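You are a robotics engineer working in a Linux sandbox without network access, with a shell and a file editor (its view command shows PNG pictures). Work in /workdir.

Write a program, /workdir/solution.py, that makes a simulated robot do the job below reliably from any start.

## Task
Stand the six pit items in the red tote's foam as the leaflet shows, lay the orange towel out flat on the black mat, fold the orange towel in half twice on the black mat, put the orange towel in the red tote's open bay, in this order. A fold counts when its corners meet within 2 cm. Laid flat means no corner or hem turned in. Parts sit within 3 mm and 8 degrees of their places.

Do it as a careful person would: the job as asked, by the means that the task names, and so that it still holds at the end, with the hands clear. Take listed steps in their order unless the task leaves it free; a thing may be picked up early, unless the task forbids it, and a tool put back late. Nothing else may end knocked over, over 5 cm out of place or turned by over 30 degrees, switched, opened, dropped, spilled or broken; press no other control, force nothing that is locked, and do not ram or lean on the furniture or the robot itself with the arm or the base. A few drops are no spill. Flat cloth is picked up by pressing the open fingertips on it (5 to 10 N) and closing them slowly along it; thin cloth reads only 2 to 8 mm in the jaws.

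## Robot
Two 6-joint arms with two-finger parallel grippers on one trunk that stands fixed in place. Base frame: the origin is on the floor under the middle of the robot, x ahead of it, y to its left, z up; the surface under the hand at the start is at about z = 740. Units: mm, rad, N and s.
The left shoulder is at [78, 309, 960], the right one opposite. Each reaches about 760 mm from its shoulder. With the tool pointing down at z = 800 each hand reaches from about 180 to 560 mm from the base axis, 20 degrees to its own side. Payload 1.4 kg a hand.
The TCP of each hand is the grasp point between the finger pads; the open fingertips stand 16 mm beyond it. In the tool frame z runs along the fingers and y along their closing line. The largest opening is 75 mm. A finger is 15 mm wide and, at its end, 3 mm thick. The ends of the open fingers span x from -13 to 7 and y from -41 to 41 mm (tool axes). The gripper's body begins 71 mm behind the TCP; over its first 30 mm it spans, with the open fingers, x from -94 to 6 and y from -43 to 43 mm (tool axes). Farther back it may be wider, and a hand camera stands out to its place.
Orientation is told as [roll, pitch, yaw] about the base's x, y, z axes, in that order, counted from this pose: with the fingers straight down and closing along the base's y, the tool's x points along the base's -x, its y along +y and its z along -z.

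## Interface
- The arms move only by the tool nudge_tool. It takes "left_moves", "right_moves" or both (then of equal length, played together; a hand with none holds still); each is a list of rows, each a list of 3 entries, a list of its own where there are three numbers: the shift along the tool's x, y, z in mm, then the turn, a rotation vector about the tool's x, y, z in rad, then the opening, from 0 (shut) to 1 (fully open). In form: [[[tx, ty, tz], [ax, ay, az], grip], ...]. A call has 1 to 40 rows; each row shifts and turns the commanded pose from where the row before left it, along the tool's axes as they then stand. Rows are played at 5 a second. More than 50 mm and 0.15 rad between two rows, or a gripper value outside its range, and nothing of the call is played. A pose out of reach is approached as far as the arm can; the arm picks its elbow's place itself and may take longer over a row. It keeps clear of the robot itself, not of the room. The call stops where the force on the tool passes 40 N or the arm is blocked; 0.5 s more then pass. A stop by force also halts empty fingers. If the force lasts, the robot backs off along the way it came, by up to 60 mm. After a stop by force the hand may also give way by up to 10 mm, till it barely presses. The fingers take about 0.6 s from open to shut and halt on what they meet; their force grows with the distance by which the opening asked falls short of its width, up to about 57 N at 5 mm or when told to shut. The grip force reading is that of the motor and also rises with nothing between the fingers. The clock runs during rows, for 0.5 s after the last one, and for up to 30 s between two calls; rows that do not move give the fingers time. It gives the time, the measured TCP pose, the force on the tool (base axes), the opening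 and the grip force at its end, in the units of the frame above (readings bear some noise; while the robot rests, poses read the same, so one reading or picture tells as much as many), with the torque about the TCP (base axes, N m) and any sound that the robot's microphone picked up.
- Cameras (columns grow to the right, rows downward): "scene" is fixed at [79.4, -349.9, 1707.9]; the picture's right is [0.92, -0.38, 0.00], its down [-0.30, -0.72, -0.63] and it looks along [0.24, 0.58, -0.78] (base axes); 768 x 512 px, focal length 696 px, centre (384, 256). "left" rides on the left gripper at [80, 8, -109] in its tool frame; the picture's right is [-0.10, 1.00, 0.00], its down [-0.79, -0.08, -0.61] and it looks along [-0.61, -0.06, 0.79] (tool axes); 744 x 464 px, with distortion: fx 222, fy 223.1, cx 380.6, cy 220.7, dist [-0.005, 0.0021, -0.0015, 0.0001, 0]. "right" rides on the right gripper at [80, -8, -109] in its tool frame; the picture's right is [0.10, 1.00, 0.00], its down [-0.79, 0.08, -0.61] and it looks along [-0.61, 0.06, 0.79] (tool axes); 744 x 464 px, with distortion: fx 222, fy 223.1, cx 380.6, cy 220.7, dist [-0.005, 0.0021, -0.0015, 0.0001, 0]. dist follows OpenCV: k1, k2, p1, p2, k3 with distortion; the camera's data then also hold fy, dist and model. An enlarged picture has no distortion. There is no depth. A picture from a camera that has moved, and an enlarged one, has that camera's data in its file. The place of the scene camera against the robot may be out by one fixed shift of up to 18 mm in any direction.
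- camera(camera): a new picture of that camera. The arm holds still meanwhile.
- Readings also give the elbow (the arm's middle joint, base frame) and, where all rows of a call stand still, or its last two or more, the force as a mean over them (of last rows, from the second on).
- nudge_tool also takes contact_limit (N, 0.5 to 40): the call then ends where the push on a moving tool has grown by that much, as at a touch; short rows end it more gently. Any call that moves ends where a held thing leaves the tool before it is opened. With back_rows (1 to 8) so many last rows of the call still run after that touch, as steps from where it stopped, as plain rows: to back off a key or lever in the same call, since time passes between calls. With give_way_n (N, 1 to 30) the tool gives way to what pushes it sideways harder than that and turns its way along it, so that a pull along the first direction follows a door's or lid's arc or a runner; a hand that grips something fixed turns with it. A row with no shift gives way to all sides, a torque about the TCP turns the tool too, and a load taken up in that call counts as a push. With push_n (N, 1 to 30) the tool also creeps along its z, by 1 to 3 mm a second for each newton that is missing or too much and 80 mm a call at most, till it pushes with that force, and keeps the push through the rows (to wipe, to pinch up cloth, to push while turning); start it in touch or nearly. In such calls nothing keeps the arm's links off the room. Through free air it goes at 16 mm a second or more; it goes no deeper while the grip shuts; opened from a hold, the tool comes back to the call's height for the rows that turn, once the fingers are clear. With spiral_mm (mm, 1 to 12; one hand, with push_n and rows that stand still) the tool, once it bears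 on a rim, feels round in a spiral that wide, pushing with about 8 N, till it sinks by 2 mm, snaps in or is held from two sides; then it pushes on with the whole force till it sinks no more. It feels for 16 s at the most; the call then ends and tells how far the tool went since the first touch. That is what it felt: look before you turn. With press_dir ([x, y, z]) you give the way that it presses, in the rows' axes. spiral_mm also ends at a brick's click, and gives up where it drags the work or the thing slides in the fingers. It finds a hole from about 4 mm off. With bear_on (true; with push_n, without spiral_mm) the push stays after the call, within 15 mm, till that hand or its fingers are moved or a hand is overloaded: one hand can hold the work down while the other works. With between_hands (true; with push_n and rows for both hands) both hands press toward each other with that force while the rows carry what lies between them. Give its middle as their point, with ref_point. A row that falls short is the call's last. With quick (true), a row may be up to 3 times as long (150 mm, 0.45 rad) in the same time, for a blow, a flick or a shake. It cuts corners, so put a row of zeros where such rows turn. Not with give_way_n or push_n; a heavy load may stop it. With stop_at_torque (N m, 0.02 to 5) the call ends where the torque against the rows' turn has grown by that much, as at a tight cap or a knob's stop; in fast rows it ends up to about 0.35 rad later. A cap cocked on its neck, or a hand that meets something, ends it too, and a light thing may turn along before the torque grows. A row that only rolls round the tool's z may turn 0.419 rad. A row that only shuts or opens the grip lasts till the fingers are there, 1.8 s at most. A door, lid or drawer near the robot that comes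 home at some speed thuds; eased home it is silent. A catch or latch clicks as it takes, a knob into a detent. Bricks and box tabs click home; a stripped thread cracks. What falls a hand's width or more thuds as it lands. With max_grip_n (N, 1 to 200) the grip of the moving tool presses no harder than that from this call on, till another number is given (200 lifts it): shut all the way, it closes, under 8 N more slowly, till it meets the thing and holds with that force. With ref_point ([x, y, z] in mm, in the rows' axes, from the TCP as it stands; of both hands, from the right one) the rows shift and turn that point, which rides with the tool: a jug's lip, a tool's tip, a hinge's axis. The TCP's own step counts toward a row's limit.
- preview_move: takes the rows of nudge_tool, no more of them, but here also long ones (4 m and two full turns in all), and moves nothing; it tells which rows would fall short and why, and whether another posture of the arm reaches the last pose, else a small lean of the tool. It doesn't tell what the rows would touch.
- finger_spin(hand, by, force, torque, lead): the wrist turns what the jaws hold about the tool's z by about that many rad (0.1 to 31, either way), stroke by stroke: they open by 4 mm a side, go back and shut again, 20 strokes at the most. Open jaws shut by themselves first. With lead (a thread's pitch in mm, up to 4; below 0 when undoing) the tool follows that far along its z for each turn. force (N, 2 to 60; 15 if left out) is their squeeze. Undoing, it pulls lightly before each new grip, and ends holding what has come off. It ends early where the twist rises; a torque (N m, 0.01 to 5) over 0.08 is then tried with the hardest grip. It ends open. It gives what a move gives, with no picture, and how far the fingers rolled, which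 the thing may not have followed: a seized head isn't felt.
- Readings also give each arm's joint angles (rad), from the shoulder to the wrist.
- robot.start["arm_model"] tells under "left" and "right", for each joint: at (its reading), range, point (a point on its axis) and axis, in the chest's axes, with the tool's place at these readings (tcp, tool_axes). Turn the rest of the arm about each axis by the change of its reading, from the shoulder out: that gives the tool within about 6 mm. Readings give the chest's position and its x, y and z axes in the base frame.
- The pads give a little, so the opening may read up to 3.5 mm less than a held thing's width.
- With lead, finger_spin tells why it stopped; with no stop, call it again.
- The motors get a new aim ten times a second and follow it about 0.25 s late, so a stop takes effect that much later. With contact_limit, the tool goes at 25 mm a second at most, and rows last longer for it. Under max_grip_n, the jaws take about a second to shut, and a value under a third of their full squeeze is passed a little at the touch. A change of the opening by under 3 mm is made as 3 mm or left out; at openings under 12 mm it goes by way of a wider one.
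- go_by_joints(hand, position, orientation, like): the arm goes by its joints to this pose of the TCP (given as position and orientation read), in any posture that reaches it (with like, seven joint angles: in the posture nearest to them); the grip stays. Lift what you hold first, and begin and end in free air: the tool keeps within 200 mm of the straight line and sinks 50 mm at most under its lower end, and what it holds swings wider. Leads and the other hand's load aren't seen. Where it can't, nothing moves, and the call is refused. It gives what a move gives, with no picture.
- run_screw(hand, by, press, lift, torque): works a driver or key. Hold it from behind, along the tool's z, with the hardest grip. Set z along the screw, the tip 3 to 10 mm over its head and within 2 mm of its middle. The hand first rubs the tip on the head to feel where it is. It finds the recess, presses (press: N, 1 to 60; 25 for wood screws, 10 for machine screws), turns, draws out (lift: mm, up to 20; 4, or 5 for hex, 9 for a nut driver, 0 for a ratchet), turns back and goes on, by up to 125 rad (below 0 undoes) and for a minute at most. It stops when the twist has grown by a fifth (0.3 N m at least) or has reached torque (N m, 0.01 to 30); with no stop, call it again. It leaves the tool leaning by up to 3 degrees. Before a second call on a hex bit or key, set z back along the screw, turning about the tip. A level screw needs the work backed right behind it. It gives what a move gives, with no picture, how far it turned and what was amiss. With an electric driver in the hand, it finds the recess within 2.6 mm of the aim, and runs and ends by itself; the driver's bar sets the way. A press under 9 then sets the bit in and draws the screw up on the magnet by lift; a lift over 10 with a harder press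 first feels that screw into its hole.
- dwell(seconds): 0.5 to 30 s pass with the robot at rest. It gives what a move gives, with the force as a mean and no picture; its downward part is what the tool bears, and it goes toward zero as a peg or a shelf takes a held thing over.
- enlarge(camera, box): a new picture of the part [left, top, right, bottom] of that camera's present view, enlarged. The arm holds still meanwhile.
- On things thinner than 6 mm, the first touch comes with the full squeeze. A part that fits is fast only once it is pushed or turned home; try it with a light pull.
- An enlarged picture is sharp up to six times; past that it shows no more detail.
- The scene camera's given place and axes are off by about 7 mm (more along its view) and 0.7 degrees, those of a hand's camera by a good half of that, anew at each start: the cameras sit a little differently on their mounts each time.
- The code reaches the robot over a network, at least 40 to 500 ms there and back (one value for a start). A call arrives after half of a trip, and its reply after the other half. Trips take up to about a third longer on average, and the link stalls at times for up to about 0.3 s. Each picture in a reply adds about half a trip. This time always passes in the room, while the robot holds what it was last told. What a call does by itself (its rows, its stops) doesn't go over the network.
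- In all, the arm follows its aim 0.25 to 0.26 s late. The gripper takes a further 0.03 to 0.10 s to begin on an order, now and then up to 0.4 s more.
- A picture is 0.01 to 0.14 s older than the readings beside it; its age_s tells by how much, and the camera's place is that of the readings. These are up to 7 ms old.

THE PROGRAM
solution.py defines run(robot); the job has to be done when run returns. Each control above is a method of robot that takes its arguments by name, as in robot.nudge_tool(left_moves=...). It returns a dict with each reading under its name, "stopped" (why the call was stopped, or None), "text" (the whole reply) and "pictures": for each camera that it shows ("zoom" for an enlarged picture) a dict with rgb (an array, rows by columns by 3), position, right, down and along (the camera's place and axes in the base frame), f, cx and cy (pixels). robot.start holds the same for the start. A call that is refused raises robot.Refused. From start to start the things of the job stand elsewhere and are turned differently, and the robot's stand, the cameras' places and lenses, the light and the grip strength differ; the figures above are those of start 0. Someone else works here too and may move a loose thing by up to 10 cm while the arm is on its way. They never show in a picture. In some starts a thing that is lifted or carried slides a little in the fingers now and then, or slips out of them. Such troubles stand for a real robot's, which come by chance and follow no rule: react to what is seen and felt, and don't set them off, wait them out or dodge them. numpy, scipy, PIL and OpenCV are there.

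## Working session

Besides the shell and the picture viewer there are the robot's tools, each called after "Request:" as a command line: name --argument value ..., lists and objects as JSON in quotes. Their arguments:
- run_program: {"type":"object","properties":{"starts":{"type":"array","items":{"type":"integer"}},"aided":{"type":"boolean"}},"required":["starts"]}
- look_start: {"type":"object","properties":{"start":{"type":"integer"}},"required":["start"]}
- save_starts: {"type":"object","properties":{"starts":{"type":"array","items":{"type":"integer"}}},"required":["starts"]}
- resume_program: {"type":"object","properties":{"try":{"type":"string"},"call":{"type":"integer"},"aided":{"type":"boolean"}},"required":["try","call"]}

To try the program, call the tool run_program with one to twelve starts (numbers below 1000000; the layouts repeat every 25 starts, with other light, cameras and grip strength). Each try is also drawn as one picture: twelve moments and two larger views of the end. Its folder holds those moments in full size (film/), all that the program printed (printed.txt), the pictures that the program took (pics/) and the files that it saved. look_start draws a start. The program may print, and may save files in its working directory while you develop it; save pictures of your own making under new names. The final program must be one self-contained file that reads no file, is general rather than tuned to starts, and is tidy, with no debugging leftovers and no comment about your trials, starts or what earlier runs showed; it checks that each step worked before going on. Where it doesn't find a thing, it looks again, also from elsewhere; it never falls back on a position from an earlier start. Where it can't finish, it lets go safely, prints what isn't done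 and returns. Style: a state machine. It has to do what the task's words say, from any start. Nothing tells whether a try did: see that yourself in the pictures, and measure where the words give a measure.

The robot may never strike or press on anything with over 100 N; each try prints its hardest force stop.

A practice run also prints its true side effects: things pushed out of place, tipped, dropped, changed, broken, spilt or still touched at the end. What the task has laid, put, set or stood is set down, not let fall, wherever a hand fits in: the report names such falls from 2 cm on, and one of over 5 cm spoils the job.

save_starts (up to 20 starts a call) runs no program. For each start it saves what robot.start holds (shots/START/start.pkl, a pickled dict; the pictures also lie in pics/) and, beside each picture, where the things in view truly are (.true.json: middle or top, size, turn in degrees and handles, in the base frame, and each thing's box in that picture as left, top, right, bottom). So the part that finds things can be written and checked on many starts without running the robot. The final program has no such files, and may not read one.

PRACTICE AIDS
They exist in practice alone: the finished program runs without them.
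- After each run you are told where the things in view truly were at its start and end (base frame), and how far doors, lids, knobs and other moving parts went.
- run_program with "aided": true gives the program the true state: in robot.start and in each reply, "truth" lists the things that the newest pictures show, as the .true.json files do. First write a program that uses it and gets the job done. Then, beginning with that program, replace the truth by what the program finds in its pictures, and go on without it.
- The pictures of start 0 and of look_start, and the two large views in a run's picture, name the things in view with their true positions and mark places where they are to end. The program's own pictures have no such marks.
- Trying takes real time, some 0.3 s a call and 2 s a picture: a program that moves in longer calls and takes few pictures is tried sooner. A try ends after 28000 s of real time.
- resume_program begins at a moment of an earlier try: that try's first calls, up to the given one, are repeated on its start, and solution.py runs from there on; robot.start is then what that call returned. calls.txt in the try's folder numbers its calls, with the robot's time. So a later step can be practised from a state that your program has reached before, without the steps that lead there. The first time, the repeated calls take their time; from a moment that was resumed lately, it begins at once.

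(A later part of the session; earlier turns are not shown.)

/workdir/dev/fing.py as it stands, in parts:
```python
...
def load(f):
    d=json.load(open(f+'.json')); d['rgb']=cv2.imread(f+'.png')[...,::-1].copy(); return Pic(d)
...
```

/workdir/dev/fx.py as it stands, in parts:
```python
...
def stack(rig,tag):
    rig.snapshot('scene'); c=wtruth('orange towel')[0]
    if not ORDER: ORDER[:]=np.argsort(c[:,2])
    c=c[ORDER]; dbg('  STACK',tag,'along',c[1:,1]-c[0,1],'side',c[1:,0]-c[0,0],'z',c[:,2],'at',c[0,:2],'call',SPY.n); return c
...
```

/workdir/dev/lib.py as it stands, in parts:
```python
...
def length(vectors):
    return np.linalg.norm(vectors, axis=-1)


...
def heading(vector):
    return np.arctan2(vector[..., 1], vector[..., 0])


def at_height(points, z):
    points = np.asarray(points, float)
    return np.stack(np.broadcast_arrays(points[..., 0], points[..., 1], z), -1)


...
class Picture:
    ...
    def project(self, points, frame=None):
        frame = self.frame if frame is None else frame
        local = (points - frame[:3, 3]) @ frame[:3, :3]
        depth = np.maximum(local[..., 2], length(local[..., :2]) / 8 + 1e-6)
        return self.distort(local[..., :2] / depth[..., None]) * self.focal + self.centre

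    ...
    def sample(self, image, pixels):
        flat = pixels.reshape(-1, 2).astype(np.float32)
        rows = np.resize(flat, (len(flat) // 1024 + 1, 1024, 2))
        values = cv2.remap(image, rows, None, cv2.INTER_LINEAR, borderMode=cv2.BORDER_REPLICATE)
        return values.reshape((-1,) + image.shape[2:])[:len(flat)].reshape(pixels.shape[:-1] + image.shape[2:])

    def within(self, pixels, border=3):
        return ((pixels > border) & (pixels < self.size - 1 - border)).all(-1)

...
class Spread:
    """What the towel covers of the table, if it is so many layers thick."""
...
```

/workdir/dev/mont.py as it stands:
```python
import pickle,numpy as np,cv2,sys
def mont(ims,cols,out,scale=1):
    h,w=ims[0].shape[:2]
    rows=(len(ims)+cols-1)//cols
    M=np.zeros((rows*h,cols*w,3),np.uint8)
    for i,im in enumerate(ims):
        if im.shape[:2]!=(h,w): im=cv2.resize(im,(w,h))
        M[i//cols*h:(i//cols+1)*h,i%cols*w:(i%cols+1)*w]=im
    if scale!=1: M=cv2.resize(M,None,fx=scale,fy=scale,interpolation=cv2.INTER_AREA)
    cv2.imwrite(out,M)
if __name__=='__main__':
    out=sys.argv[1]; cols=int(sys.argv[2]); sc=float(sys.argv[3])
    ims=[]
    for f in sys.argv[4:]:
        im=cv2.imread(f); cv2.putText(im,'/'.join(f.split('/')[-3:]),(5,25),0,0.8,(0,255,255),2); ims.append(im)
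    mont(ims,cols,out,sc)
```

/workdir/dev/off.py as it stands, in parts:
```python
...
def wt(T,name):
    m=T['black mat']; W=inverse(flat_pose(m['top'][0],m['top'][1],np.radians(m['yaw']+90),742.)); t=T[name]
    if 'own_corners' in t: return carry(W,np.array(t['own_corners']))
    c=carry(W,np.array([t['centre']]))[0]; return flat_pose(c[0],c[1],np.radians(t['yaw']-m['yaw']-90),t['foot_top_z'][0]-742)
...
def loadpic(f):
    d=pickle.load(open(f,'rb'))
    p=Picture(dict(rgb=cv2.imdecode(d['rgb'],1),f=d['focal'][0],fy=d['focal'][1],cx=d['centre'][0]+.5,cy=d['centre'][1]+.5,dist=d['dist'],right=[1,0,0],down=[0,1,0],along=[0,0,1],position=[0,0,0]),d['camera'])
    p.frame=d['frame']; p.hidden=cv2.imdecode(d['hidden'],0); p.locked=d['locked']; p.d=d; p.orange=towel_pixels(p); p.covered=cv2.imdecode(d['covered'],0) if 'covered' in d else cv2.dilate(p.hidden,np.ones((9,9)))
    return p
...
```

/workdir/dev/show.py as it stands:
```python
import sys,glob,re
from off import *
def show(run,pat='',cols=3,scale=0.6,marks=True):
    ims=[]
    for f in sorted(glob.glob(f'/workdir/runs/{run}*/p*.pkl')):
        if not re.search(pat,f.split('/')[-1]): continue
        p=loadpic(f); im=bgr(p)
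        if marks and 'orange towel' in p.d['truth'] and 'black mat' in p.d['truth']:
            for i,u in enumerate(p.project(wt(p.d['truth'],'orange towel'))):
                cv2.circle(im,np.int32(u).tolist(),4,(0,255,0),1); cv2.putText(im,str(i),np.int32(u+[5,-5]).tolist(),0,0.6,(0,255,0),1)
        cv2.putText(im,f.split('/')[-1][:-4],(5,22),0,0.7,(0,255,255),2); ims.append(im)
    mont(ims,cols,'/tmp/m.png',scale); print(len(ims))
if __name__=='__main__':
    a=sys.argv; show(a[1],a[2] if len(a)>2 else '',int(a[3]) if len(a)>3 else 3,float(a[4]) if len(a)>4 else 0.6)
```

View /workdir/runs/065_start10/film.png

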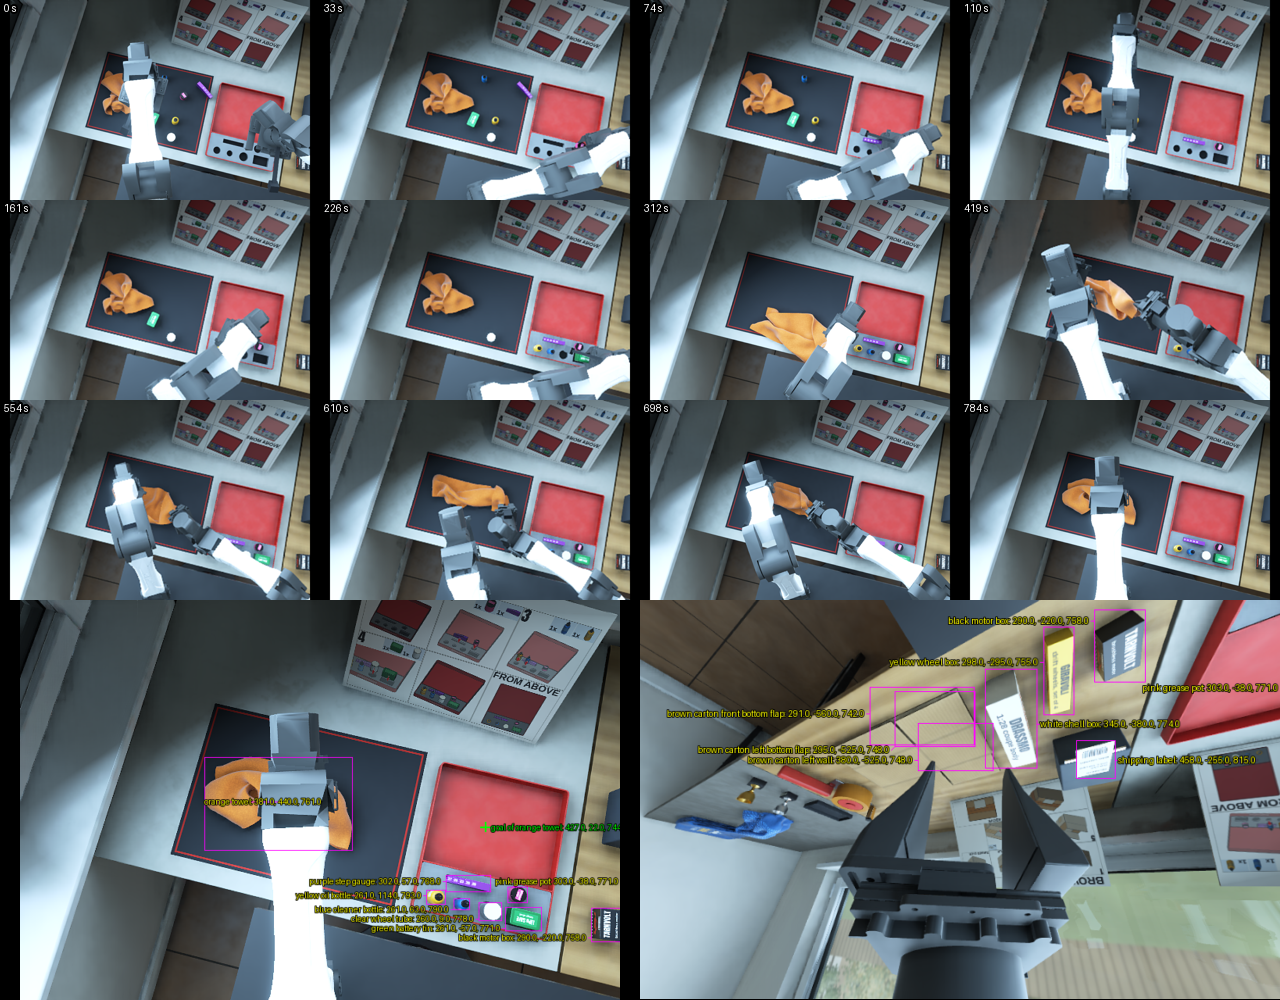

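```bash
cd /workdir/dev; ./T 065_start9 200 | awk '/STATE inspect/{f=1} f' | grep -v "NEAT" | head -120
```

```text
STATE inspect call 327 real 527
 BOX 0.21 [15 99] [207 187] (-5,-16 a84 b4) (-72,84 a116 b1) (-92,145 a95 b0) (-88,174 a127 b3) (43,204 a46 b6) (52,217 a84 b5) (85,221 a70 b5) (94,124 a127 b2)
TOWEL [[-93,137,3],[7,31,3],[-74,83,23],[81,200,8]] 0.22
STATE trail call 330 real 533
 PINCH left [-60 167] closing 120.0 lean 30.0 width 9.6 tips [-47 173 19]
 swept l [-120 200 450] [-105 200 432] lean 61 w9.2
TOWEL before release [[-13,-124,40],[-82,98,25],[-37,-2,3],[96,-107,3]] 0.32
STATE inspect call 345 real 609
 BOX 0.33 [-36 -72] [328 162] (-18,-224 a127 b0) (-174,3 a90 b5) (-77,106 a84 b1) (98,-106 a87 b3)
TOWEL [[-47,-170,25],[-83,99,24],[-37,-1,3],[98,-106,4]] 0.36
STATE take_edge call 349 real 617
 PINCH left [-74 63] closing 100.0 lean 12.0 width 4.8 tips [-73 57 14]
 PINCH right [ -12 -190] closing 100.0 lean -0.0 width 8.9 tips [ -17 -186 22]
 SPAN 270.03
TOWEL stretched [[13,-99,389],[-122,107,372],[-128,73,151],[81,-124,259]] 0.18
STATE draw_out call 372 real 744
TOWEL before release [[-28,-148,45],[17,95,8],[-126,91,3],[56,-233,3]] 0.41
STATE inspect call 378 real 798
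 BOX 0.41 [ -8 -57] [365 173] (54,-231 a112 b1) (-124,91 a92 b1) (-26,126 a126 b2) (47,-50 a130 b2) (110,-179 a69 b4)
TOWEL [[-25,-132,44],[18,94,7],[-126,91,3],[57,-233,3]] 0.43
STATE take_edge call 381 real 802
 PINCH left [-97 61] closing 119.0 lean 12.0 width 4.8 tips [-97 61 11]
 PINCH right [ 36 -193] closing 119.0 lean -0.0 width 3.3 tips [ 30 -195 19]
 SPAN 364.75
TOWEL stretched [[10,-68,417],[-57,66,226],[-168,127,383],[76,-115,342]] 0.22
STATE draw_out call 405 real 896
TOWEL before release [[-28,-76,50],[-102,93,10],[-43,190,17],[-46,-152,3]] 0.35
STATE inspect call 411 real 932
 BOX 0.36 [-22 12] [403 141] (-61,-175 a110 b3) (-99,94 a96 b2) (-55,201 a91 b6) (-4,217 a90 b3) (39,194 a87 b2) (50,-142 a111 b1) (7,-189 a95 b2)
TOWEL [[-25,-76,42],[-102,92,10],[-44,218,3],[-49,-152,3]] 0.38
STATE take_edge call 414 real 937
Setback: the left hand does not hold the towel.
STATE recover call 424 real 960
STATE inspect call 426 real 964
 BOX 0.36 [-6 42] [393 138] (-63,-141 a107 b4) (-82,125 a97 b2) (-54,245 a46 b9) (8,222 a122 b1) (48,219 a99 b1) (49,-114 a102 b0) (5,-157 a96 b2)
TOWEL [[-23,-45,41],[-84,122,10],[-56,238,2],[-49,-120,3]] 0.38
STATE take_edge call 428 real 966
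 PINCH left [ 38 185] closing 113.0 lean 48.0 width 4.8 tips [ 63 199 9]
 corner [ 12 -134] true-seen [-57,35,3]
 PINCH right [ 4 -97] closing 83.0 lean -0.0 width 4.1 tips [ 2 -86 22]
 swept l [-131 93 410] [-111 101 393] lean 43 w4.1 r [ 51 -93 410] [ 48 -85 398] lean 50 w3.7
 swept l [-174 136 410] [-164 127 406] lean 47 w4.4 r [ 94 -136 410] [ 78 -119 400] lean 51 w3.7
 SPAN 345.44
TOWEL stretched [[42,-75,393],[-109,65,263],[-158,127,321],[32,-80,184]] 0.23
STATE draw_out call 453 real 1074
TOWEL before release [[-36,-120,30],[-54,97,4],[6,173,3],[-154,-144,3]] 0.38
STATE inspect call 459 real 1110
 BOX 0.38 [-20 -3] [374 167] (-154,-144 a89 b2) (-14,198 a53 b5) (20,-125 a77 b4) (11,-178 a81 b1) (-39,-194 a120 b0)
TOWEL [[-40,-111,25],[-54,94,3],[6,170,3],[-154,-144,3]] 0.41
STATE take_edge call 464 real 1117
 PINCH left [-21 144] closing 86.0 lean 36.0 width 4.4 tips [ 21 155 13]
 corner [ -30 -161] true-seen [-4,92,25]
 PINCH right [ -36 -119] closing 86.0 lean -0.0 width 8.9 tips [ -39 -104 20]
 SPAN 305.28
TOWEL stretched [[49,-89,408],[-100,64,312],[-137,127,372],[113,-109,285]] 0.21
STATE draw_out call 491 real 1254
TOWEL before release [[-11,-141,32],[-19,83,2],[-24,174,23],[-10,-208,3]] 0.31
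STATE inspect call 497 real 1294
 BOX 0.37 [ 4 -20] [405 126] (-38,-205 a126 b3) (-56,-170 a127 b2) (-66,160 a102 b1) (-18,185 a81 b3) (69,-224 a69 b4)
TOWEL [[-23,-127,19],[-17,82,3],[-11,177,6],[-10,-208,3]] 0.38
STATE take_edge call 500 real 1298
Setback: the towel shows no corner where one is needed.
STATE recover call 502 real 1301
STATE inspect call 502 real 1301
 BOX 0.37 [ 4 -20] [406 126] (-40,-204 a125 b2) (-56,-170 a128 b2) (-66,160 a103 b1) (-18,185 a80 b4) (69,-222 a81 b1)
TOWEL [[-23,-127,19],[-17,82,3],[-11,177,6],[-10,-208,3]] 0.38
STATE take_edge call 504 real 1304
 PINCH left [-43 130] closing 110.0 lean 30.0 width 7.8 tips [-25 136 11]
 corner [ 63 -182] true-seen [-78,-5,3]
 PINCH right [ 41 -153] closing 110.0 lean -0.0 width 7.0 tips [ 37 -145 17]
 swept l [-144 106 410] [-119 90 399] lean 44 w7.4 r [ 64 -106 410] [ 43 -90 413] lean 51 w6.3
 SPAN 243.15
TOWEL stretched [[-13,-74,343],[-83,52,278],[-140,116,381],[77,-98,356]] 0.23
STATE draw_out call 527 real 1419
TOWEL before release [[-57,-137,11],[9,26,3],[13,103,26],[2,-179,3]] 0.31
STATE inspect call 533 real 1491
 BOX 0.37 [ 35 -55] [408 145] (-29,-235 a132 b3) (-52,-215 a127 b1) (-56,-147 a86 b2) (-2,134 a113 b0) (48,154 a71 b5) (30,-266 a60 b6)
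TOWEL [[-58,-139,13],[9,26,3],[52,147,5],[1,-180,3]] 0.39
STATE take_edge call 536 real 1497
 PINCH left [ 37 107] closing 81.0 lean 48.0 width 6.3 tips [ 67 115 12]
 corner [ -85 -165] true-seen [26,51,10] [93,-7,3]
 PINCH right [ -45 -161] closing -109.0 lean -0.0 width 8.1 tips [ -44 -155 17]
Setback: the left arm fell short (None).
STATE recover call 559 real 1627
 swept l [-89 97 45] [-89 101 55] lean 31 w4.4 r [ 45 -104 45] [ 52 -85 62] lean 32 w7.8
TOWEL before release [[18,-66,59],[-73,97,3],[-107,107,35],[62,-144,3]] 0.34
STATE inspect call 563 real 1651
 BOX 0.36 [-7 28] [387 133] (63,-144 a85 b3) (-168,120 a126 b3) (-135,174 a83 b2) (-53,158 a108 b1) (152,-76 a99 b1)
TOWEL [[34,-33,44],[-74,98,3],[-136,173,7],[62,-144,3]] 0.39
STATE take_edge call 568 real 1659
 PINCH left [-48 121] closing 111.0 lean 24.0 width 4.1 tips [-41 120 16]
 PINCH right [ 49 -99] closing 111.0 lean 12.0 width 6.7 tips [ 50 -95 22]
 SPAN 249.83
TOWEL stretched [[5,-135,401],[-124,132,388],[-198,105,244],[81,-92,179]] 0.26
STATE draw_out call 591 real 1785
TOWEL before release [[-29,-193,67],[54,112,14],[1,126,3],[-35,-193,3]] 0.38
STATE inspect call 597 real 1849
 BOX 0.38 [ 12 -75] [400 142] (-17,-236 a88 b0) (-78,-216 a104 b4) (-30,133 a47 b8) (3,124 a123 b0) (49,122 a117 b0) (68,-175 a46 b2) (51,-188 a120 b2) (50,-287 a59 b6)
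TOWEL [[25,-262,27],[61,112,3],[1,126,3],[-35,-193,3]] 0.42
STATE take_edge call 600 real 1855
 PINCH left [13 87] closing 99.0 lean 36.0 width 7.8 tips [35 91 12]
 PINCH right [ 23 -196] closing 99.0 lean -0.0 width 5.9 tips [ 20 -193 23]
 swept l [-129 91 410] [-109 89 385] lean 43 w7.4 r [ 49 -91 410] [ 48 -94 417] lean 53 w5.2
 SPAN 303.0
TOWEL stretched [[86,-100,394],[-135,155,391],[-146,175,371],[74,-57,203]] 0.29
STATE draw_out call 622 real 2014
TOWEL before release [[4,-182,19],[36,153,39],[28,186,22],[-98,-148,3]] 0.39
STATE inspect call 628 real 2088
 BOX 0.35 [-31 -10] [416 149] (-107,-159 a113 b1) (-69,180 a81 b2) (39,201 a46 b14) (51,141 a99 b3) (14,-121 a47 b9) (38,-194 a101 b2) (18,-216 a122 b2)
TOWEL [[10,-215,6],[40,161,8],[25,197,5],[-98,-148,3]] 0.45
STATE take_edge call 633 real 2099
Setback: the towel shows no corner where one is needed.
Not done: lay the towel flat; fold the towel; fold the towel again; put the towel in the bay.
```

```bash
cd /workdir/dev; ./T 065_start15 200 | awk '/STATE inspect/{f=1} f' | grep -v "NEAT"| head -130
```

```text
STATE inspect call 195 real 318
 BOX 0.22 [-3 93] [203 189] (-100,115 a131 b1) (-126,130 a52 b8) (-68,176 a104 b3) (-30,151 a105 b3) (5,210 a83 b3) (62,195 a79 b6) (-32,-32 a92 b3)
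TOWEL [[-119,131,3],[-16,22,3],[-97,73,25],[59,185,3]] 0.22
STATE take_edge call 200 real 326
 PINCH right [-33 13] closing 111.0 lean 36.0 width 7.0 tips [-5 60 23]
 PINCH left [ 9 168] closing 81.0 lean -0.0 width 8.6 tips [ 9 169 31]
 SPAN 206.31
TOWEL stretched [[-26,127,227],[-26,-73,279],[-105,-93,393],[29,102,385]] 0.17
STATE draw_out call 229 real 446
TOWEL before release [[124,63,3],[164,-160,6],[99,-145,43],[230,48,1]] 0.26
STATE inspect call 235 real 511
 BOX 0.27 [140 -53] [289 170] (182,-200 a101 b0) (84,-168 a68 b6) (57,-40 a115 b1) (121,57 a131 b0) (186,94 a66 b8) (231,53 a124 b1) (221,-83 a92 b5) (218,-169 a117 b4)
TOWEL [[124,63,3],[163,-161,6],[94,-132,45],[238,47,1]] 0.28
STATE take_edge call 240 real 521
Setback: the left arm does not reach.
STATE recover call 240 real 521
STATE inspect call 241 real 522
 BOX 0.27 [141 -55] [291 171] (182,-203 a95 b1) (85,-166 a71 b5) (58,-39 a117 b1) (121,58 a128 b1) (187,95 a68 b8) (231,54 a125 b1) (224,-84 a92 b5) (220,-171 a115 b4)
TOWEL [[124,63,3],[163,-161,6],[94,-132,45],[238,47,1]] 0.28
STATE take_edge call 245 real 529
Setback: the left arm does not reach.
STATE recover call 245 real 529
STATE inspect call 246 real 530
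 BOX 0.27 [140 -54] [290 170] (182,-203 a97 b1) (85,-166 a71 b4) (58,-39 a118 b1) (123,59 a125 b1) (187,94 a70 b7) (231,54 a123 b1) (223,-85 a94 b4) (219,-170 a117 b4)
TOWEL [[124,63,3],[163,-161,6],[94,-132,45],[238,47,1]] 0.28
STATE take_edge call 250 real 537
Setback: the left arm does not reach.
STATE recover call 250 real 537
STATE inspect call 251 real 538
 BOX 0.27 [141 -55] [292 171] (180,-205 a92 b1) (86,-165 a73 b3) (58,-38 a120 b1) (122,58 a127 b1) (186,95 a66 b8) (234,52 a121 b2) (225,-85 a92 b5) (221,-169 a120 b3)
TOWEL [[124,63,3],[163,-161,6],[94,-132,45],[238,47,1]] 0.28
STATE take_edge call 255 real 545
Setback: the left arm does not reach.
STATE recover call 255 real 545
STATE inspect call 256 real 546
 BOX 0.27 [141 -55] [292 171] (179,-205 a90 b1) (85,-165 a73 b4) (58,-39 a116 b1) (123,58 a130 b1) (186,95 a66 b8) (225,-83 a87 b5) (221,-170 a116 b4)
TOWEL [[124,63,3],[163,-161,6],[94,-132,45],[238,47,1]] 0.28
STATE trail call 260 real 552
 PINCH left [ 102 -130] closing 80.0 lean 6.0 width 9.0 tips [ 102 -129 17]
TOWEL before release [[-134,3,3],[-78,-193,3],[-94,-178,73],[-20,66,3]] 0.36
STATE inspect call 274 real 621
 BOX 0.35 [ -63 -109] [325 164] (-88,-240 a111 b1) (-102,-182 a82 b7) (-134,-163 a63 b0) (-20,67 a91 b2) (40,-215 a111 b3) (10,-259 a65 b0) (-51,-278 a46 b7)
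TOWEL [[-134,3,3],[-78,-193,3],[-86,-195,48],[-20,66,3]] 0.4
STATE take_edge call 276 real 625
 PINCH right [ -81 -265] closing 95.0 lean -0.0 width 2.6 tips [ -82 -262 48]
 PINCH left [-27 27] closing 95.0 lean -0.0 width 5.1 tips [-31 24 31]
 SPAN 347.77
TOWEL stretched [[-46,116,165],[-22,-227,289],[-37,-145,384],[-26,181,401]] 0.16
STATE draw_out call 302 real 756
TOWEL before release [[-120,99,3],[62,-246,20],[117,-153,15],[136,176,20]] 0.77
STATE inspect call 308 real 782
 BOX 0.85 [ 93 -25] [406 287] (-121,100 a87 b2) (128,212 a118 b0) (217,-171 a103 b1) (67,-265 a71 b5)
TOWEL [[-120,99,3],[62,-246,20],[119,-154,11],[131,213,3]] 0.86
STATE take_edge call 315 real 795
 corner [ 70 -247] true-seen [-8,1,20] [49,93,11]
 PINCH right [ 59 -211] closing 117.0 lean 6.0 width 4.2 tips [ 59 -210 12]
 corner [-120 81] true-seen [-1,1,3]
 PINCH left [-89 56] closing 117.0 lean -0.0 width 4.2 tips [-88 53 33]
 SPAN 312.44
TOWEL stretched [[-40,161,386],[-51,-154,388],[24,-197,219],[-22,187,203]] 0.21
STATE lay_out call 341 real 881
TOWEL before release [[-127,155,4],[-116,-165,3],[127,-206,3],[129,188,3]] 0.9
STATE inspect call 347 real 918
 BOX 0.87 [-7 -7] [398 277] (-60,-190 a69 b0) (-133,-93 a111 b0) (-144,188 a84 b3) (129,189 a99 b2) (128,-206 a95 b3)
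TOWEL [[-143,186,3],[-118,-165,3],[127,-206,3],[129,188,3]] 0.94
STATE take_edge call 352 real 926
 PINCH right [ 116 -170] closing 90.0 lean 24.0 width 5.1 tips [ 121 -168 18]
 PINCH left [124 145] closing 90.0 lean -0.0 width 5.3 tips [118 141 9]
 SPAN 315.53
TOWEL stretched [[-56,196,156],[-56,-194,162],[-29,-144,387],[-25,166,406]] 0.17
STATE draw_out call 374 real 992
TOWEL before release [[-119,221,3],[-132,-177,4],[138,-139,3],[151,171,22]] 0.95
STATE inspect call 380 real 1021
 BOX 0.89 [13 21] [397 298] (-58,-175 a88 b4) (-134,-69 a113 b1) (-119,222 a95 b0) (161,168 a102 b3) (160,-162 a56 b3)
TOWEL [[-119,221,3],[-132,-177,4],[138,-140,3],[150,177,4]] 0.96
STATE take_edge call 385 real 1029
 PINCH left [130 143] closing 57.0 lean -0.0 width 6.9 tips [124 143 9]
 PINCH right [ -30 -143] closing 57.0 lean -0.0 width 4.3 tips [ -32 -138 10]
 SPAN 362.26
TOWEL stretched [[-72,86,176],[-48,-228,349],[8,-95,323],[-36,193,397]] 0.3
STATE draw_out call 410 real 1116
TOWEL before release [[-126,96,3],[77,-235,3],[75,-106,3],[114,178,17]] 0.72
STATE inspect call 416 real 1149
 BOX 0.81 [90 -1] [398 282] (-126,97 a90 b2) (110,235 a106 b1) (192,-174 a103 b3) (72,-240 a92 b2)
TOWEL [[-126,96,3],[72,-240,5],[77,-101,3],[111,235,3]] 0.82
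STATE take_edge call 423 real 1162
 PINCH right [ 64 -201] closing 120.0 lean 6.0 width 4.0 tips [ 61 -205 8]
 PINCH left [-92 65] closing 120.0 lean -0.0 width 3.8 tips [-90 60 35]
 SPAN 313.74
TOWEL stretched [[-45,164,383],[-49,-154,392],[11,-190,207],[-34,193,216]] 0.19
STATE lay_out call 448 real 1235
TOWEL before release [[-124,160,5],[-122,-155,4],[142,-195,3],[131,201,3]] 0.93
STATE inspect call 454 real 1262
 BOX 0.90 [10 1] [396 284] (-29,-194 a130 b1) (-143,-119 a46 b14) (-128,-97 a100 b2) (-133,159 a100 b0) (131,201 a104 b2) (141,-195 a102 b2)
TOWEL [[-135,157,3],[-129,-191,6],[143,-194,3],[131,201,3]] 0.96
STATE take_edge call 459 real 1271
 PINCH right [ 131 -157] closing 91.0 lean 30.0 width 4.5 tips [ 143 -150 8]
 PINCH left [126 159] closing 91.0 lean -0.0 width 5.0 tips [122 155 9]
 SPAN 314.79
TOWEL stretched [[-58,181,155],[-58,-209,184],[-27,-148,396],[-26,168,410]] 0.16
STATE draw_out call 483 real 1336
TOWEL before release [[-86,214,3],[-130,-179,3],[131,-139,3],[149,173,20]] 0.89
STATE inspect call 489 real 1361
 BOX 0.84 [20 17] [398 275] (-41,-183 a108 b3) (-112,-49 a98 b0) (-105,217 a90 b3) (151,203 a103 b1) (163,-160 a56 b6)
TOWEL [[-86,214,3],[-130,-179,3],[135,-139,3],[149,204,3]] 0.91
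STATE take_edge call 494 real 1370
Setback: the right arm does not reach.
STATE recover call 495 real 1371
STATE inspect call 496 real 1372
 BOX 0.85 [20 17] [399 275] (-78,-183 a86 b4) (-111,-68 a84 b1) (-105,217 a89 b2) (151,204 a99 b0) (163,-160 a57 b7)
TOWEL [[-86,214,3],[-130,-179,3],[135,-139,3],[149,204,3]] 0.91
STATE take_edge call 500 real 1378
 PINCH right [ -58 -146] closing 94.0 lean -0.0 width 4.5 tips [ -60 -149 10]
 corner [-105 201] true-seen [17,-1,3]
 PINCH left [-89 165] closing 94.0 lean -0.0 width 3.7 tips [-97 160 38]
 SPAN 320.88
TOWEL stretched [[-57,173,376],[-81,-175,362],[-12,-216,278],[-13,159,216]] 0.23
STATE lay_out call 525 real 1484
TOWEL before release [[-135,156,3],[-163,-173,3],[58,-229,4],[127,163,3]] 0.8
STATE inspect call 531 real 1530
 BOX 0.76 [-28 -16] [398 270] (-66,-198 a108 b2) (-93,-153 a91 b2) (-139,-79 a128 b0) (-145,161 a77 b6) (126,163 a100 b1) (61,-230 a92 b4)
TOWEL [[-141,161,3],[-167,-173,3],[59,-229,4],[127,163,3]] 0.83
Not done: lay the towel flat; fold the towel; fold the towel again; put the towel in the bay.
```

```bash
cd /workdir/dev; ls ../runs/065_start15/p*.pkl | sed 's/.*\///' | awk -F_ '{n=substr($1,2)+0} n>=195' | tr '\n' ' '; cat off.py crop.py t_sp.py
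```

```text
p195_right.pkl p198_left.pkl p200_left.pkl p203_right.pkl p205_right.pkl p214_left.pkl p216_left.pkl p229_scene.pkl p233_scene.pkl p238_left.pkl p240_left.pkl p243_left.pkl p245_left.pkl p248_left.pkl p250_left.pkl p253_left.pkl p255_left.pkl p258_left.pkl p260_left.pkl p262_left.pkl p264_left.pkl p272_scene.pkl p276_left.pkl p278_right.pkl p280_right.pkl p290_left.pkl p292_left.pkl p302_scene.pkl p306_scene.pkl p311_left.pkl p313_left.pkl p315_left.pkl p317_right.pkl p319_right.pkl p321_right.pkl p328_left.pkl p330_left.pkl p332_left.pkl p341_scene.pkl p345_scene.pkl p350_left.pkl p352_left.pkl p354_right.pkl p356_right.pkl p363_left.pkl p365_left.pkl p374_scene.pkl p378_scene.pkl p383_left.pkl p385_left.pkl p387_left.pkl p389_left.pkl p397_right.pkl p399_right.pkl p410_scene.pkl p414_scene.pkl p419_left.pkl p421_left.pkl p423_left.pkl p426_right.pkl p428_right.pkl p436_left.pkl p438_left.pkl p448_scene.pkl p452_scene.pkl p457_left.pkl p459_left.pkl p461_right.pkl p463_right.pkl p471_left.pkl p473_left.pkl p483_scene.pkl p487_scene.pkl p492_left.pkl p494_left.pkl p498_left.pkl p500_left.pkl p502_right.pkl p504_right.pkl p512_left.pkl p514_left.pkl p516_left.pkl p525_scene.pkl p529_scene.pkl p534_left.pkl p536_left.pkl import pickle,json,glob,time,sys
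from lib import *
from mont import mont
np.set_printoptions(suppress=True,linewidth=200)
def wt(T,name):
    m=T['black mat']; W=inverse(flat_pose(m['top'][0],m['top'][1],np.radians(m['yaw']+90),742.)); t=T[name]
    if 'own_corners' in t: return carry(W,np.array(t['own_corners']))
    c=carry(W,np.array([t['centre']]))[0]; return flat_pose(c[0],c[1],np.radians(t['yaw']-m['yaw']-90),t['foot_top_z'][0]-742)
class FakeRobot:
    Refused=ValueError
    def __init__(s,d): s.start=d
def start(s):
    import os
    fn=f'/tmp/st{s}.pkl'
    d=pickle.load(open(f'/workdir/shots/{s}/start.pkl','rb')); T={}
    for f in glob.glob(f'/workdir/shots/{s}/pics/*.true.json'):
        for t in json.load(open(f))['things']: T[t['name']]=t
    rig=Rig(FakeRobot(d)); pics=[Picture(d['pictures'][c],c) for c in('scene','left','right')]
    if os.path.exists(fn):
        rig.calibration,X=pickle.load(open(fn,'rb'))
        for p,x in zip(pics,X): p.frame,p.hidden,p.locked=x
        return rig,pics,T
    rig.calibrate(pics)
    pickle.dump((rig.calibration,[(p.frame,p.hidden,p.locked) for p in pics]),open(fn,'wb'))
    return rig,pics,T
def loadpic(f):
    d=pickle.load(open(f,'rb'))
    p=Picture(dict(rgb=cv2.imdecode(d['rgb'],1),f=d['focal'][0],fy=d['focal'][1],cx=d['centre'][0]+.5,cy=d['centre'][1]+.5,dist=d['dist'],right=[1,0,0],down=[0,1,0],along=[0,0,1],position=[0,0,0]),d['camera'])
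    p.frame=d['frame']; p.hidden=cv2.imdecode(d['hidden'],0); p.locked=d['locked']; p.d=d; p.orange=towel_pixels(p); p.covered=cv2.imdecode(d['covered'],0) if 'covered' in d else cv2.dilate(p.hidden,np.ones((9,9)))
    return p
def bgr(p): return np.ascontiguousarray(p.rgb[...,::-1].astype(np.uint8))
import sys,pickle,cv2,glob,numpy as np
ims=[]
for a in sys.argv[1:]:
    f,x,y,r=a.split(','); x,y,r=int(x),int(y),int(r); run,n=f.split('/')
    d=pickle.load(open(glob.glob(f'/workdir/runs/{run}*/p{int(n):03d}_*.pkl')[0],'rb')); im=cv2.imdecode(d['rgb'],1)[...,::-1]
    im=cv2.copyMakeBorder(im,r,r,r,r,0)[y:y+2*r,x:x+2*r]
    ims.append(cv2.resize(im,(380,380),interpolation=cv2.INTER_CUBIC))
cv2.imwrite('/tmp/m.png',np.hstack(ims))
from off import *
import sys
ims=[]
for f in sys.argv[1:]:
    f,LY=(f+":1").split(":")[:2]; LY=int(LY)
    ps=[loadpic(glob.glob(f'/workdir/runs/{f.split("/")[0]}*/p{int(n):03d}*.pkl')[0]) for n in f.split('/')[1:]]; p=ps[-1]; t=time.time(); s=Spread(ps,LY)
    tr=wt(p.d['truth'],'orange towel') if p.d['truth'] else np.zeros((0,3))
    print(f,round(s.area/112000,2),s.open_ended.sum(),*[f'({c.place[0]:.0f},{c.place[1]:.0f} a{np.degrees(c.angle):.0f} b{c.blunt:.1f})' for c in s.corners],tr.astype(int).tolist(),round(time.time()-t,2))
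    print("    rect",np.round(np.hstack(cv2.minAreaRect(np.float32(s.rim)))))
    im=np.uint8(p.sample(p.rgb,p.project(at_height(TABLE_GRID,3.)))[...,::-1]).copy(); o=TABLE_GRID[0,0]
    for r,u in zip(s.rim[::3],s.open_ended[::3]): im[tuple(np.int32((r-o).round())[::-1])]=(0,0,255) if u else (255,255,0)
    for c in s.corners: cv2.circle(im,np.int32(c.place-o).tolist(),5,(255,0,255),1)
    for c in tr: cv2.circle(im,np.int32(c[:2]-o).tolist(),3,(0,255,0),1)
    ims.append(im[260:])
mont(ims,4,'/tmp/m.png',0.9)
```

```bash
cd /workdir/dev; python3 build.py; python3 show.py 065_start15 'p(198|203|214|229|276|302|311|341|350)_' 3 0.75
```

```text
9
```

View /tmp/m.png

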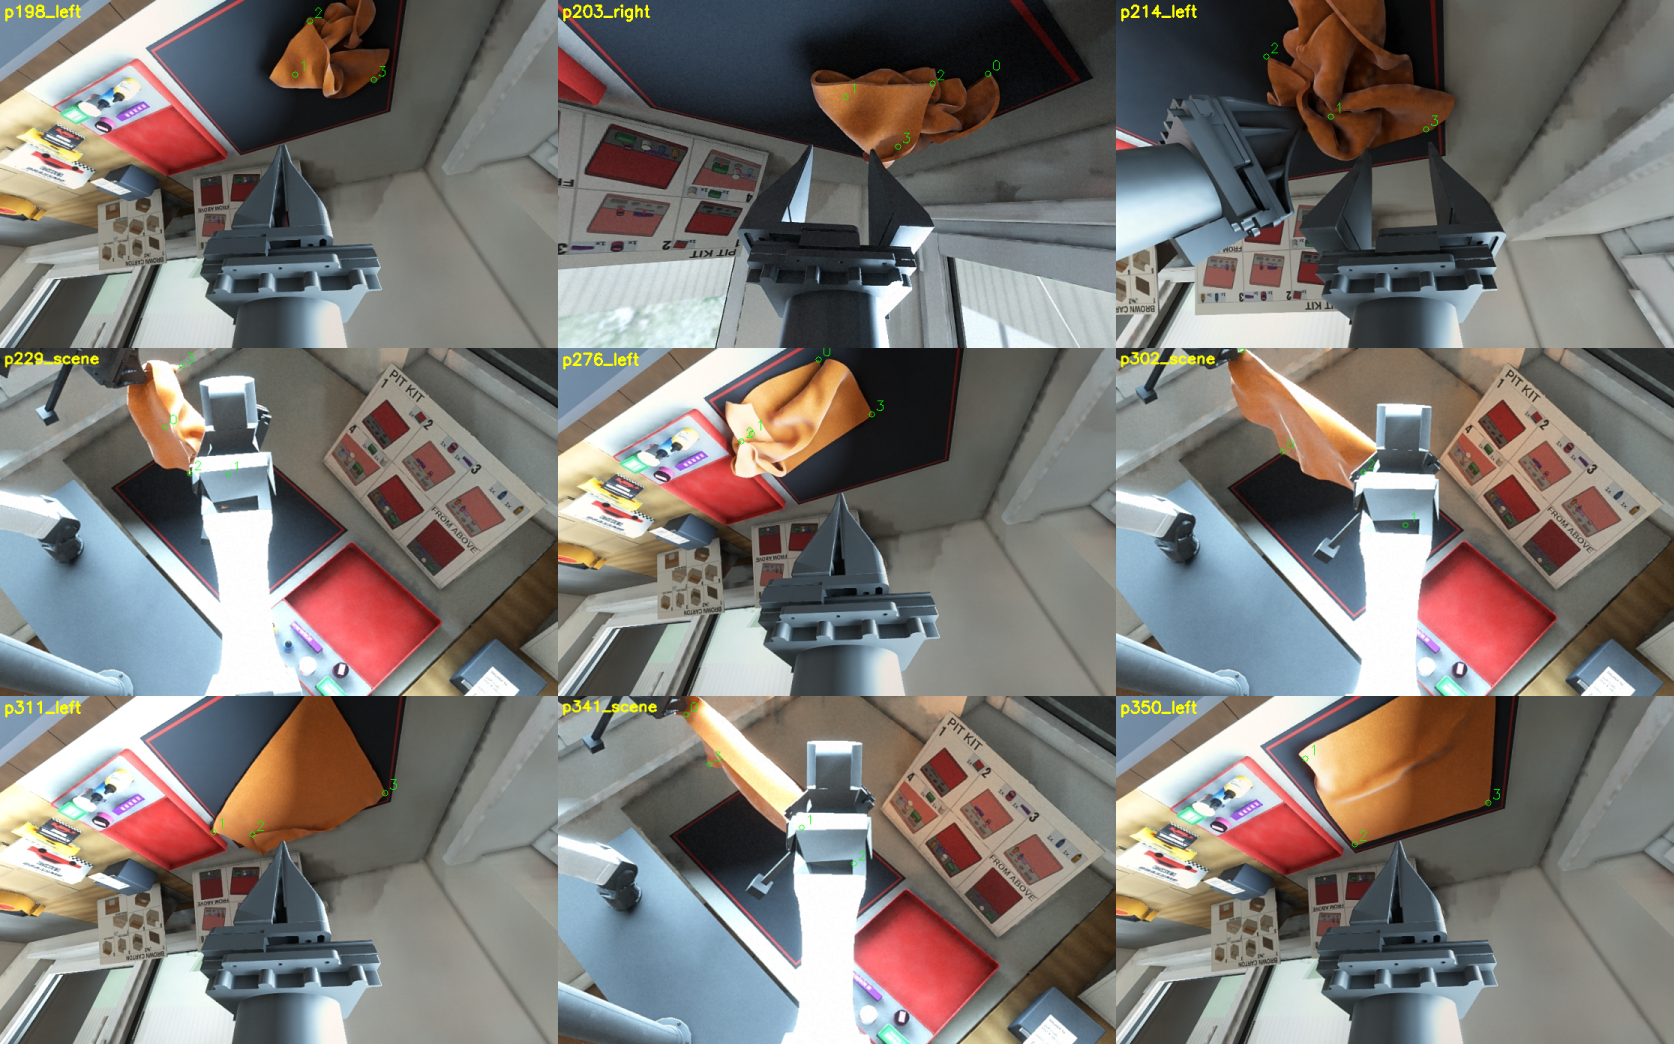

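```bash
cd /workdir/dev; cat > /tmp/h.py <<'E'
from off import *
import os
for s in sorted(map(int,os.listdir('/workdir/shots'))):
    T={}
    for f in glob.glob(f'/workdir/shots/{s}/pics/*.true.json'):
        for t in json.load(open(f))['things']: T[t['name']]=t
    if 'orange towel' not in T or 'black mat' not in T: print(s,'-'); continue
    c=wt(T,'orange towel'); print(s,c[:,:2].mean(0).round(),np.degrees(heading(c[3]-c[0])).round(),[int(length(c[i]-c[j])) for i,j in itertools.combinations(range(4),2)],c[:,2].round())
print(T['orange towel'])
E
cp /tmp/h.py h_.py; python3 h_.py; which gcc cc g++ clang tcc; python3 crop.py 065_start15/198,450,60,100 065_start15/214,330,100,140; ls ../runs/065_start10/p2[01]*; ls ../runs/065_start9/p3[23]*
```

```text
0 [-20. 113.] 20.0 [145, 60, 185, 98, 184, 195] [ 3.  3. 23.  8.]
1 [-11. 118.] 17.0 [152, 64, 187, 99, 184, 197] [ 3.  3. 19.  7.]
2 [ 14. 121.] 18.0 [152, 68, 186, 99, 184, 195] [ 3.  3. 27.  4.]
3 [25. 80.] 14.0 [149, 81, 185, 111, 185, 187] [ 3.  3. 62.  3.]
4 [-20. 113.] 20.0 [145, 60, 186, 98, 184, 195] [ 3.  3. 23.  8.]
5 [-46. 112.] 17.0 [150, 62, 187, 98, 184, 192] [ 3.  4. 24. 11.]
6 [-20. 113.] 20.0 [146, 61, 185, 98, 184, 195] [ 3.  3. 23.  8.]
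7 [-11. 119.] 15.0 [151, 66, 187, 99, 182, 195] [ 3.  4. 25.  7.]
8 [  0. 112.] 12.0 [149, 66, 185, 99, 183, 198] [ 3.  3. 25.  7.]
9 [-20. 113.] 20.0 [146, 61, 185, 98, 184, 195] [ 3.  3. 23.  8.]
10 [-20. 113.] 20.0 [145, 60, 186, 98, 184, 195] [ 3.  3. 23.  8.]
11 [-20. 113.] 20.0 [145, 60, 185, 98, 184, 195] [ 3.  3. 23.  8.]
12 [  0. 122.] 17.0 [150, 65, 185, 100, 184, 194] [ 3.  3. 26. 11.]
13 [-20. 113.] 20.0 [145, 61, 185, 97, 184, 195] [ 3.  3. 23.  8.]
14 [ -8. 108.] 21.0 [151, 70, 186, 97, 184, 201] [ 3.  3. 23.  8.]
15 [-43. 103.] 17.0 [149, 65, 186, 98, 179, 193] [ 3.  3. 25.  3.]
16 [50. 99.] 19.0 [151, 67, 188, 99, 182, 196] [ 3.  3. 25. 11.]
17 [-18. 105.] 18.0 [151, 60, 187, 101, 184, 192] [ 3.  3. 23.  7.]
18 [-72. 116.] 15.0 [150, 65, 187, 100, 183, 196] [ 3.  3. 26.  7.]
19 [-20. 113.] 20.0 [145, 60, 185, 98, 184, 195] [ 3.  3. 23.  8.]
20 [-47.  95.] 23.0 [150, 64, 189, 99, 184, 196] [ 3.  3. 24. 12.]
21 [-52. 109.] 19.0 [149, 124, 186, 110, 184, 233] [ 3.  3. 76.  3.]
22 [ 40. 112.] 17.0 [150, 67, 187, 98, 185, 200] [ 3.  3. 23.  8.]
23 [ 28. 115.] 17.0 [150, 66, 185, 100, 184, 195] [ 3.  3. 27. 11.]
24 [-16. 124.] 18.0 [152, 68, 186, 98, 184, 196] [ 3.  3. 24.  5.]
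25 [-20. 113.] 20.0 [145, 60, 186, 98, 184, 195] [ 3.  3. 23.  8.]
26 [-11. 118.] 17.0 [152, 64, 187, 99, 184, 197] [ 3.  3. 19.  7.]
27 [ 14. 121.] 18.0 [152, 68, 186, 99, 184, 195] [ 3.  3. 27.  4.]
28 [25. 80.] 14.0 [149, 81, 185, 111, 185, 187] [ 3.  3. 62.  3.]
29 [-20. 113.] 20.0 [145, 60, 185, 98, 184, 195] [ 3.  3. 23.  8.]
30 [-46. 112.] 17.0 [150, 62, 187, 98, 184, 192] [ 3.  4. 24. 11.]
31 [-20. 113.] 20.0 [146, 61, 185, 98, 184, 195] [ 3.  3. 23.  8.]
{'name': 'orange towel', 'centre': [626.0, 98.0, 767.0], 'corners': [[708.0, 52.0, 772.0], [755.0, 114.0, 759.0], [603.0, 191.0, 753.0], [538.0, 18.0, 763.0]], 'top_z': 826.0, 'own_corners': [[593.0, 181.0, 745.0], [589.0, 35.0, 745.0], [568.0, 129.0, 765.0], [761.0, 102.0, 750.0]], 'lies_open': 0.22, 'box': [333, 244, 413, 303]}
../runs/065_start10/p200_left.pkl
../runs/065_start10/p202_left.pkl
../runs/065_start10/p203_left.pkl
../runs/065_start10/p204_left.pkl
../runs/065_start10/p205_left.pkl
../runs/065_start10/p206_left.pkl
../runs/065_start10/p207_left.pkl
../runs/065_start10/p208_left.pkl
../runs/065_start10/p210_left.pkl
../runs/065_start10/p212_left.pkl
../runs/065_start10/p214_left.pkl
../runs/065_start9/p321_right.pkl
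../runs/065_start9/p324_right.pkl
../runs/065_start9/p327_right.pkl
../runs/065_start9/p330_left.pkl
../runs/065_start9/p332_left.pkl
../runs/065_start9/p334_left.pklwhich: no gcc in (/usr/local/sbin:/usr/local/bin:/usr/sbin:/usr/bin:/sbin:/bin)
which: no cc in (/usr/local/sbin:/usr/local/bin:/usr/sbin:/usr/bin:/sbin:/bin)
which: no g++ in (/usr/local/sbin:/usr/local/bin:/usr/sbin:/usr/bin:/sbin:/bin)
which: no clang in (/usr/local/sbin:/usr/local/bin:/usr/sbin:/usr/bin:/sbin:/bin)
which: no tcc in (/usr/local/sbin:/usr/local/bin:/usr/sbin:/usr/bin:/sbin:/bin)
```

```bash
cd /workdir/dev; cat > top.py <<'E'
"""top.py cols scale run/call ... : top views of the mat (X up, Y left) with true corners"""
from off import *
import sys
G=np.stack(np.meshgrid(np.arange(230,-200,-1.),np.arange(290,-300,-1.),indexing='ij'),-1)
def top(f,z=8.):
    ps=[loadpic(glob.glob(f'/workdir/runs/{f.split("/")[0]}*/p{int(n):03d}*.pkl')[0]) for n in f.split('/')[1:]]
    im=np.zeros(G.shape[:2]+(3,),np.uint8)
    for p in ps[::-1]:
        px=p.project(at_height(G,z)); ok=p.within(px)&(p.sample(p.hidden,px)==0); im[ok]=np.uint8(p.sample(p.rgb,px)[...,::-1])[ok]
    def uv(c): return [int(290-c[1]),int(230-c[0])]
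    try:
        s=Spread(ps)
        for c in s.corners: cv2.circle(im,uv(c.place),5,(255,0,255),1)
    except StepFailed: pass
    if p.d['truth']:
        for i,c in enumerate(wt(p.d['truth'],'orange towel')): cv2.circle(im,uv(c),3,(0,255,0),1); cv2.putText(im,f'{i}'+(f'z{c[2]:.0f}' if c[2]>7 else ''),np.add(uv(c),[5,-5]).tolist(),0,0.6,(0,255,0),1)
    cv2.putText(im,f,(5,20),0,0.6,(0,255,255),2); return im
if __name__=='__main__':
    mont([top(f) for f in sys.argv[3:]],int(sys.argv[1]),'/tmp/m.png',float(sys.argv[2]))
E
ls ../runs/065_start10/p2[2-5]* ../runs/065_start9/p3[4-9]* ../runs/065_start9/p4[01]* | sed 's/.*\///' | tr '\n' ' '; python3 top.py 3 0.9 065_start10/210 065_start9/332 065_start15/214 065_start10/227/229/231 065_start9/347/349 065_start15/276 065_start9/381 065_start9/414 065_start15/383/385
```

```text
p223_scene.pkl p227_left.pkl p229_left.pkl p231_left.pkl p234_right.pkl p236_right.pkl p244_left.pkl p246_scene.pkl p251_left.pkl p253_left.pkl p255_left.pkl p258_right.pkl p343_scene.pkl p347_left.pkl p349_left.pkl p351_left.pkl p353_left.pkl p360_right.pkl p362_right.pkl p372_scene.pkl p376_scene.pkl p381_left.pkl p383_left.pkl p385_left.pkl p392_right.pkl p394_right.pkl p405_scene.pkl p409_scene.pkl p414_left.pkl p416_left.pkl p418_left.pkl 
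```

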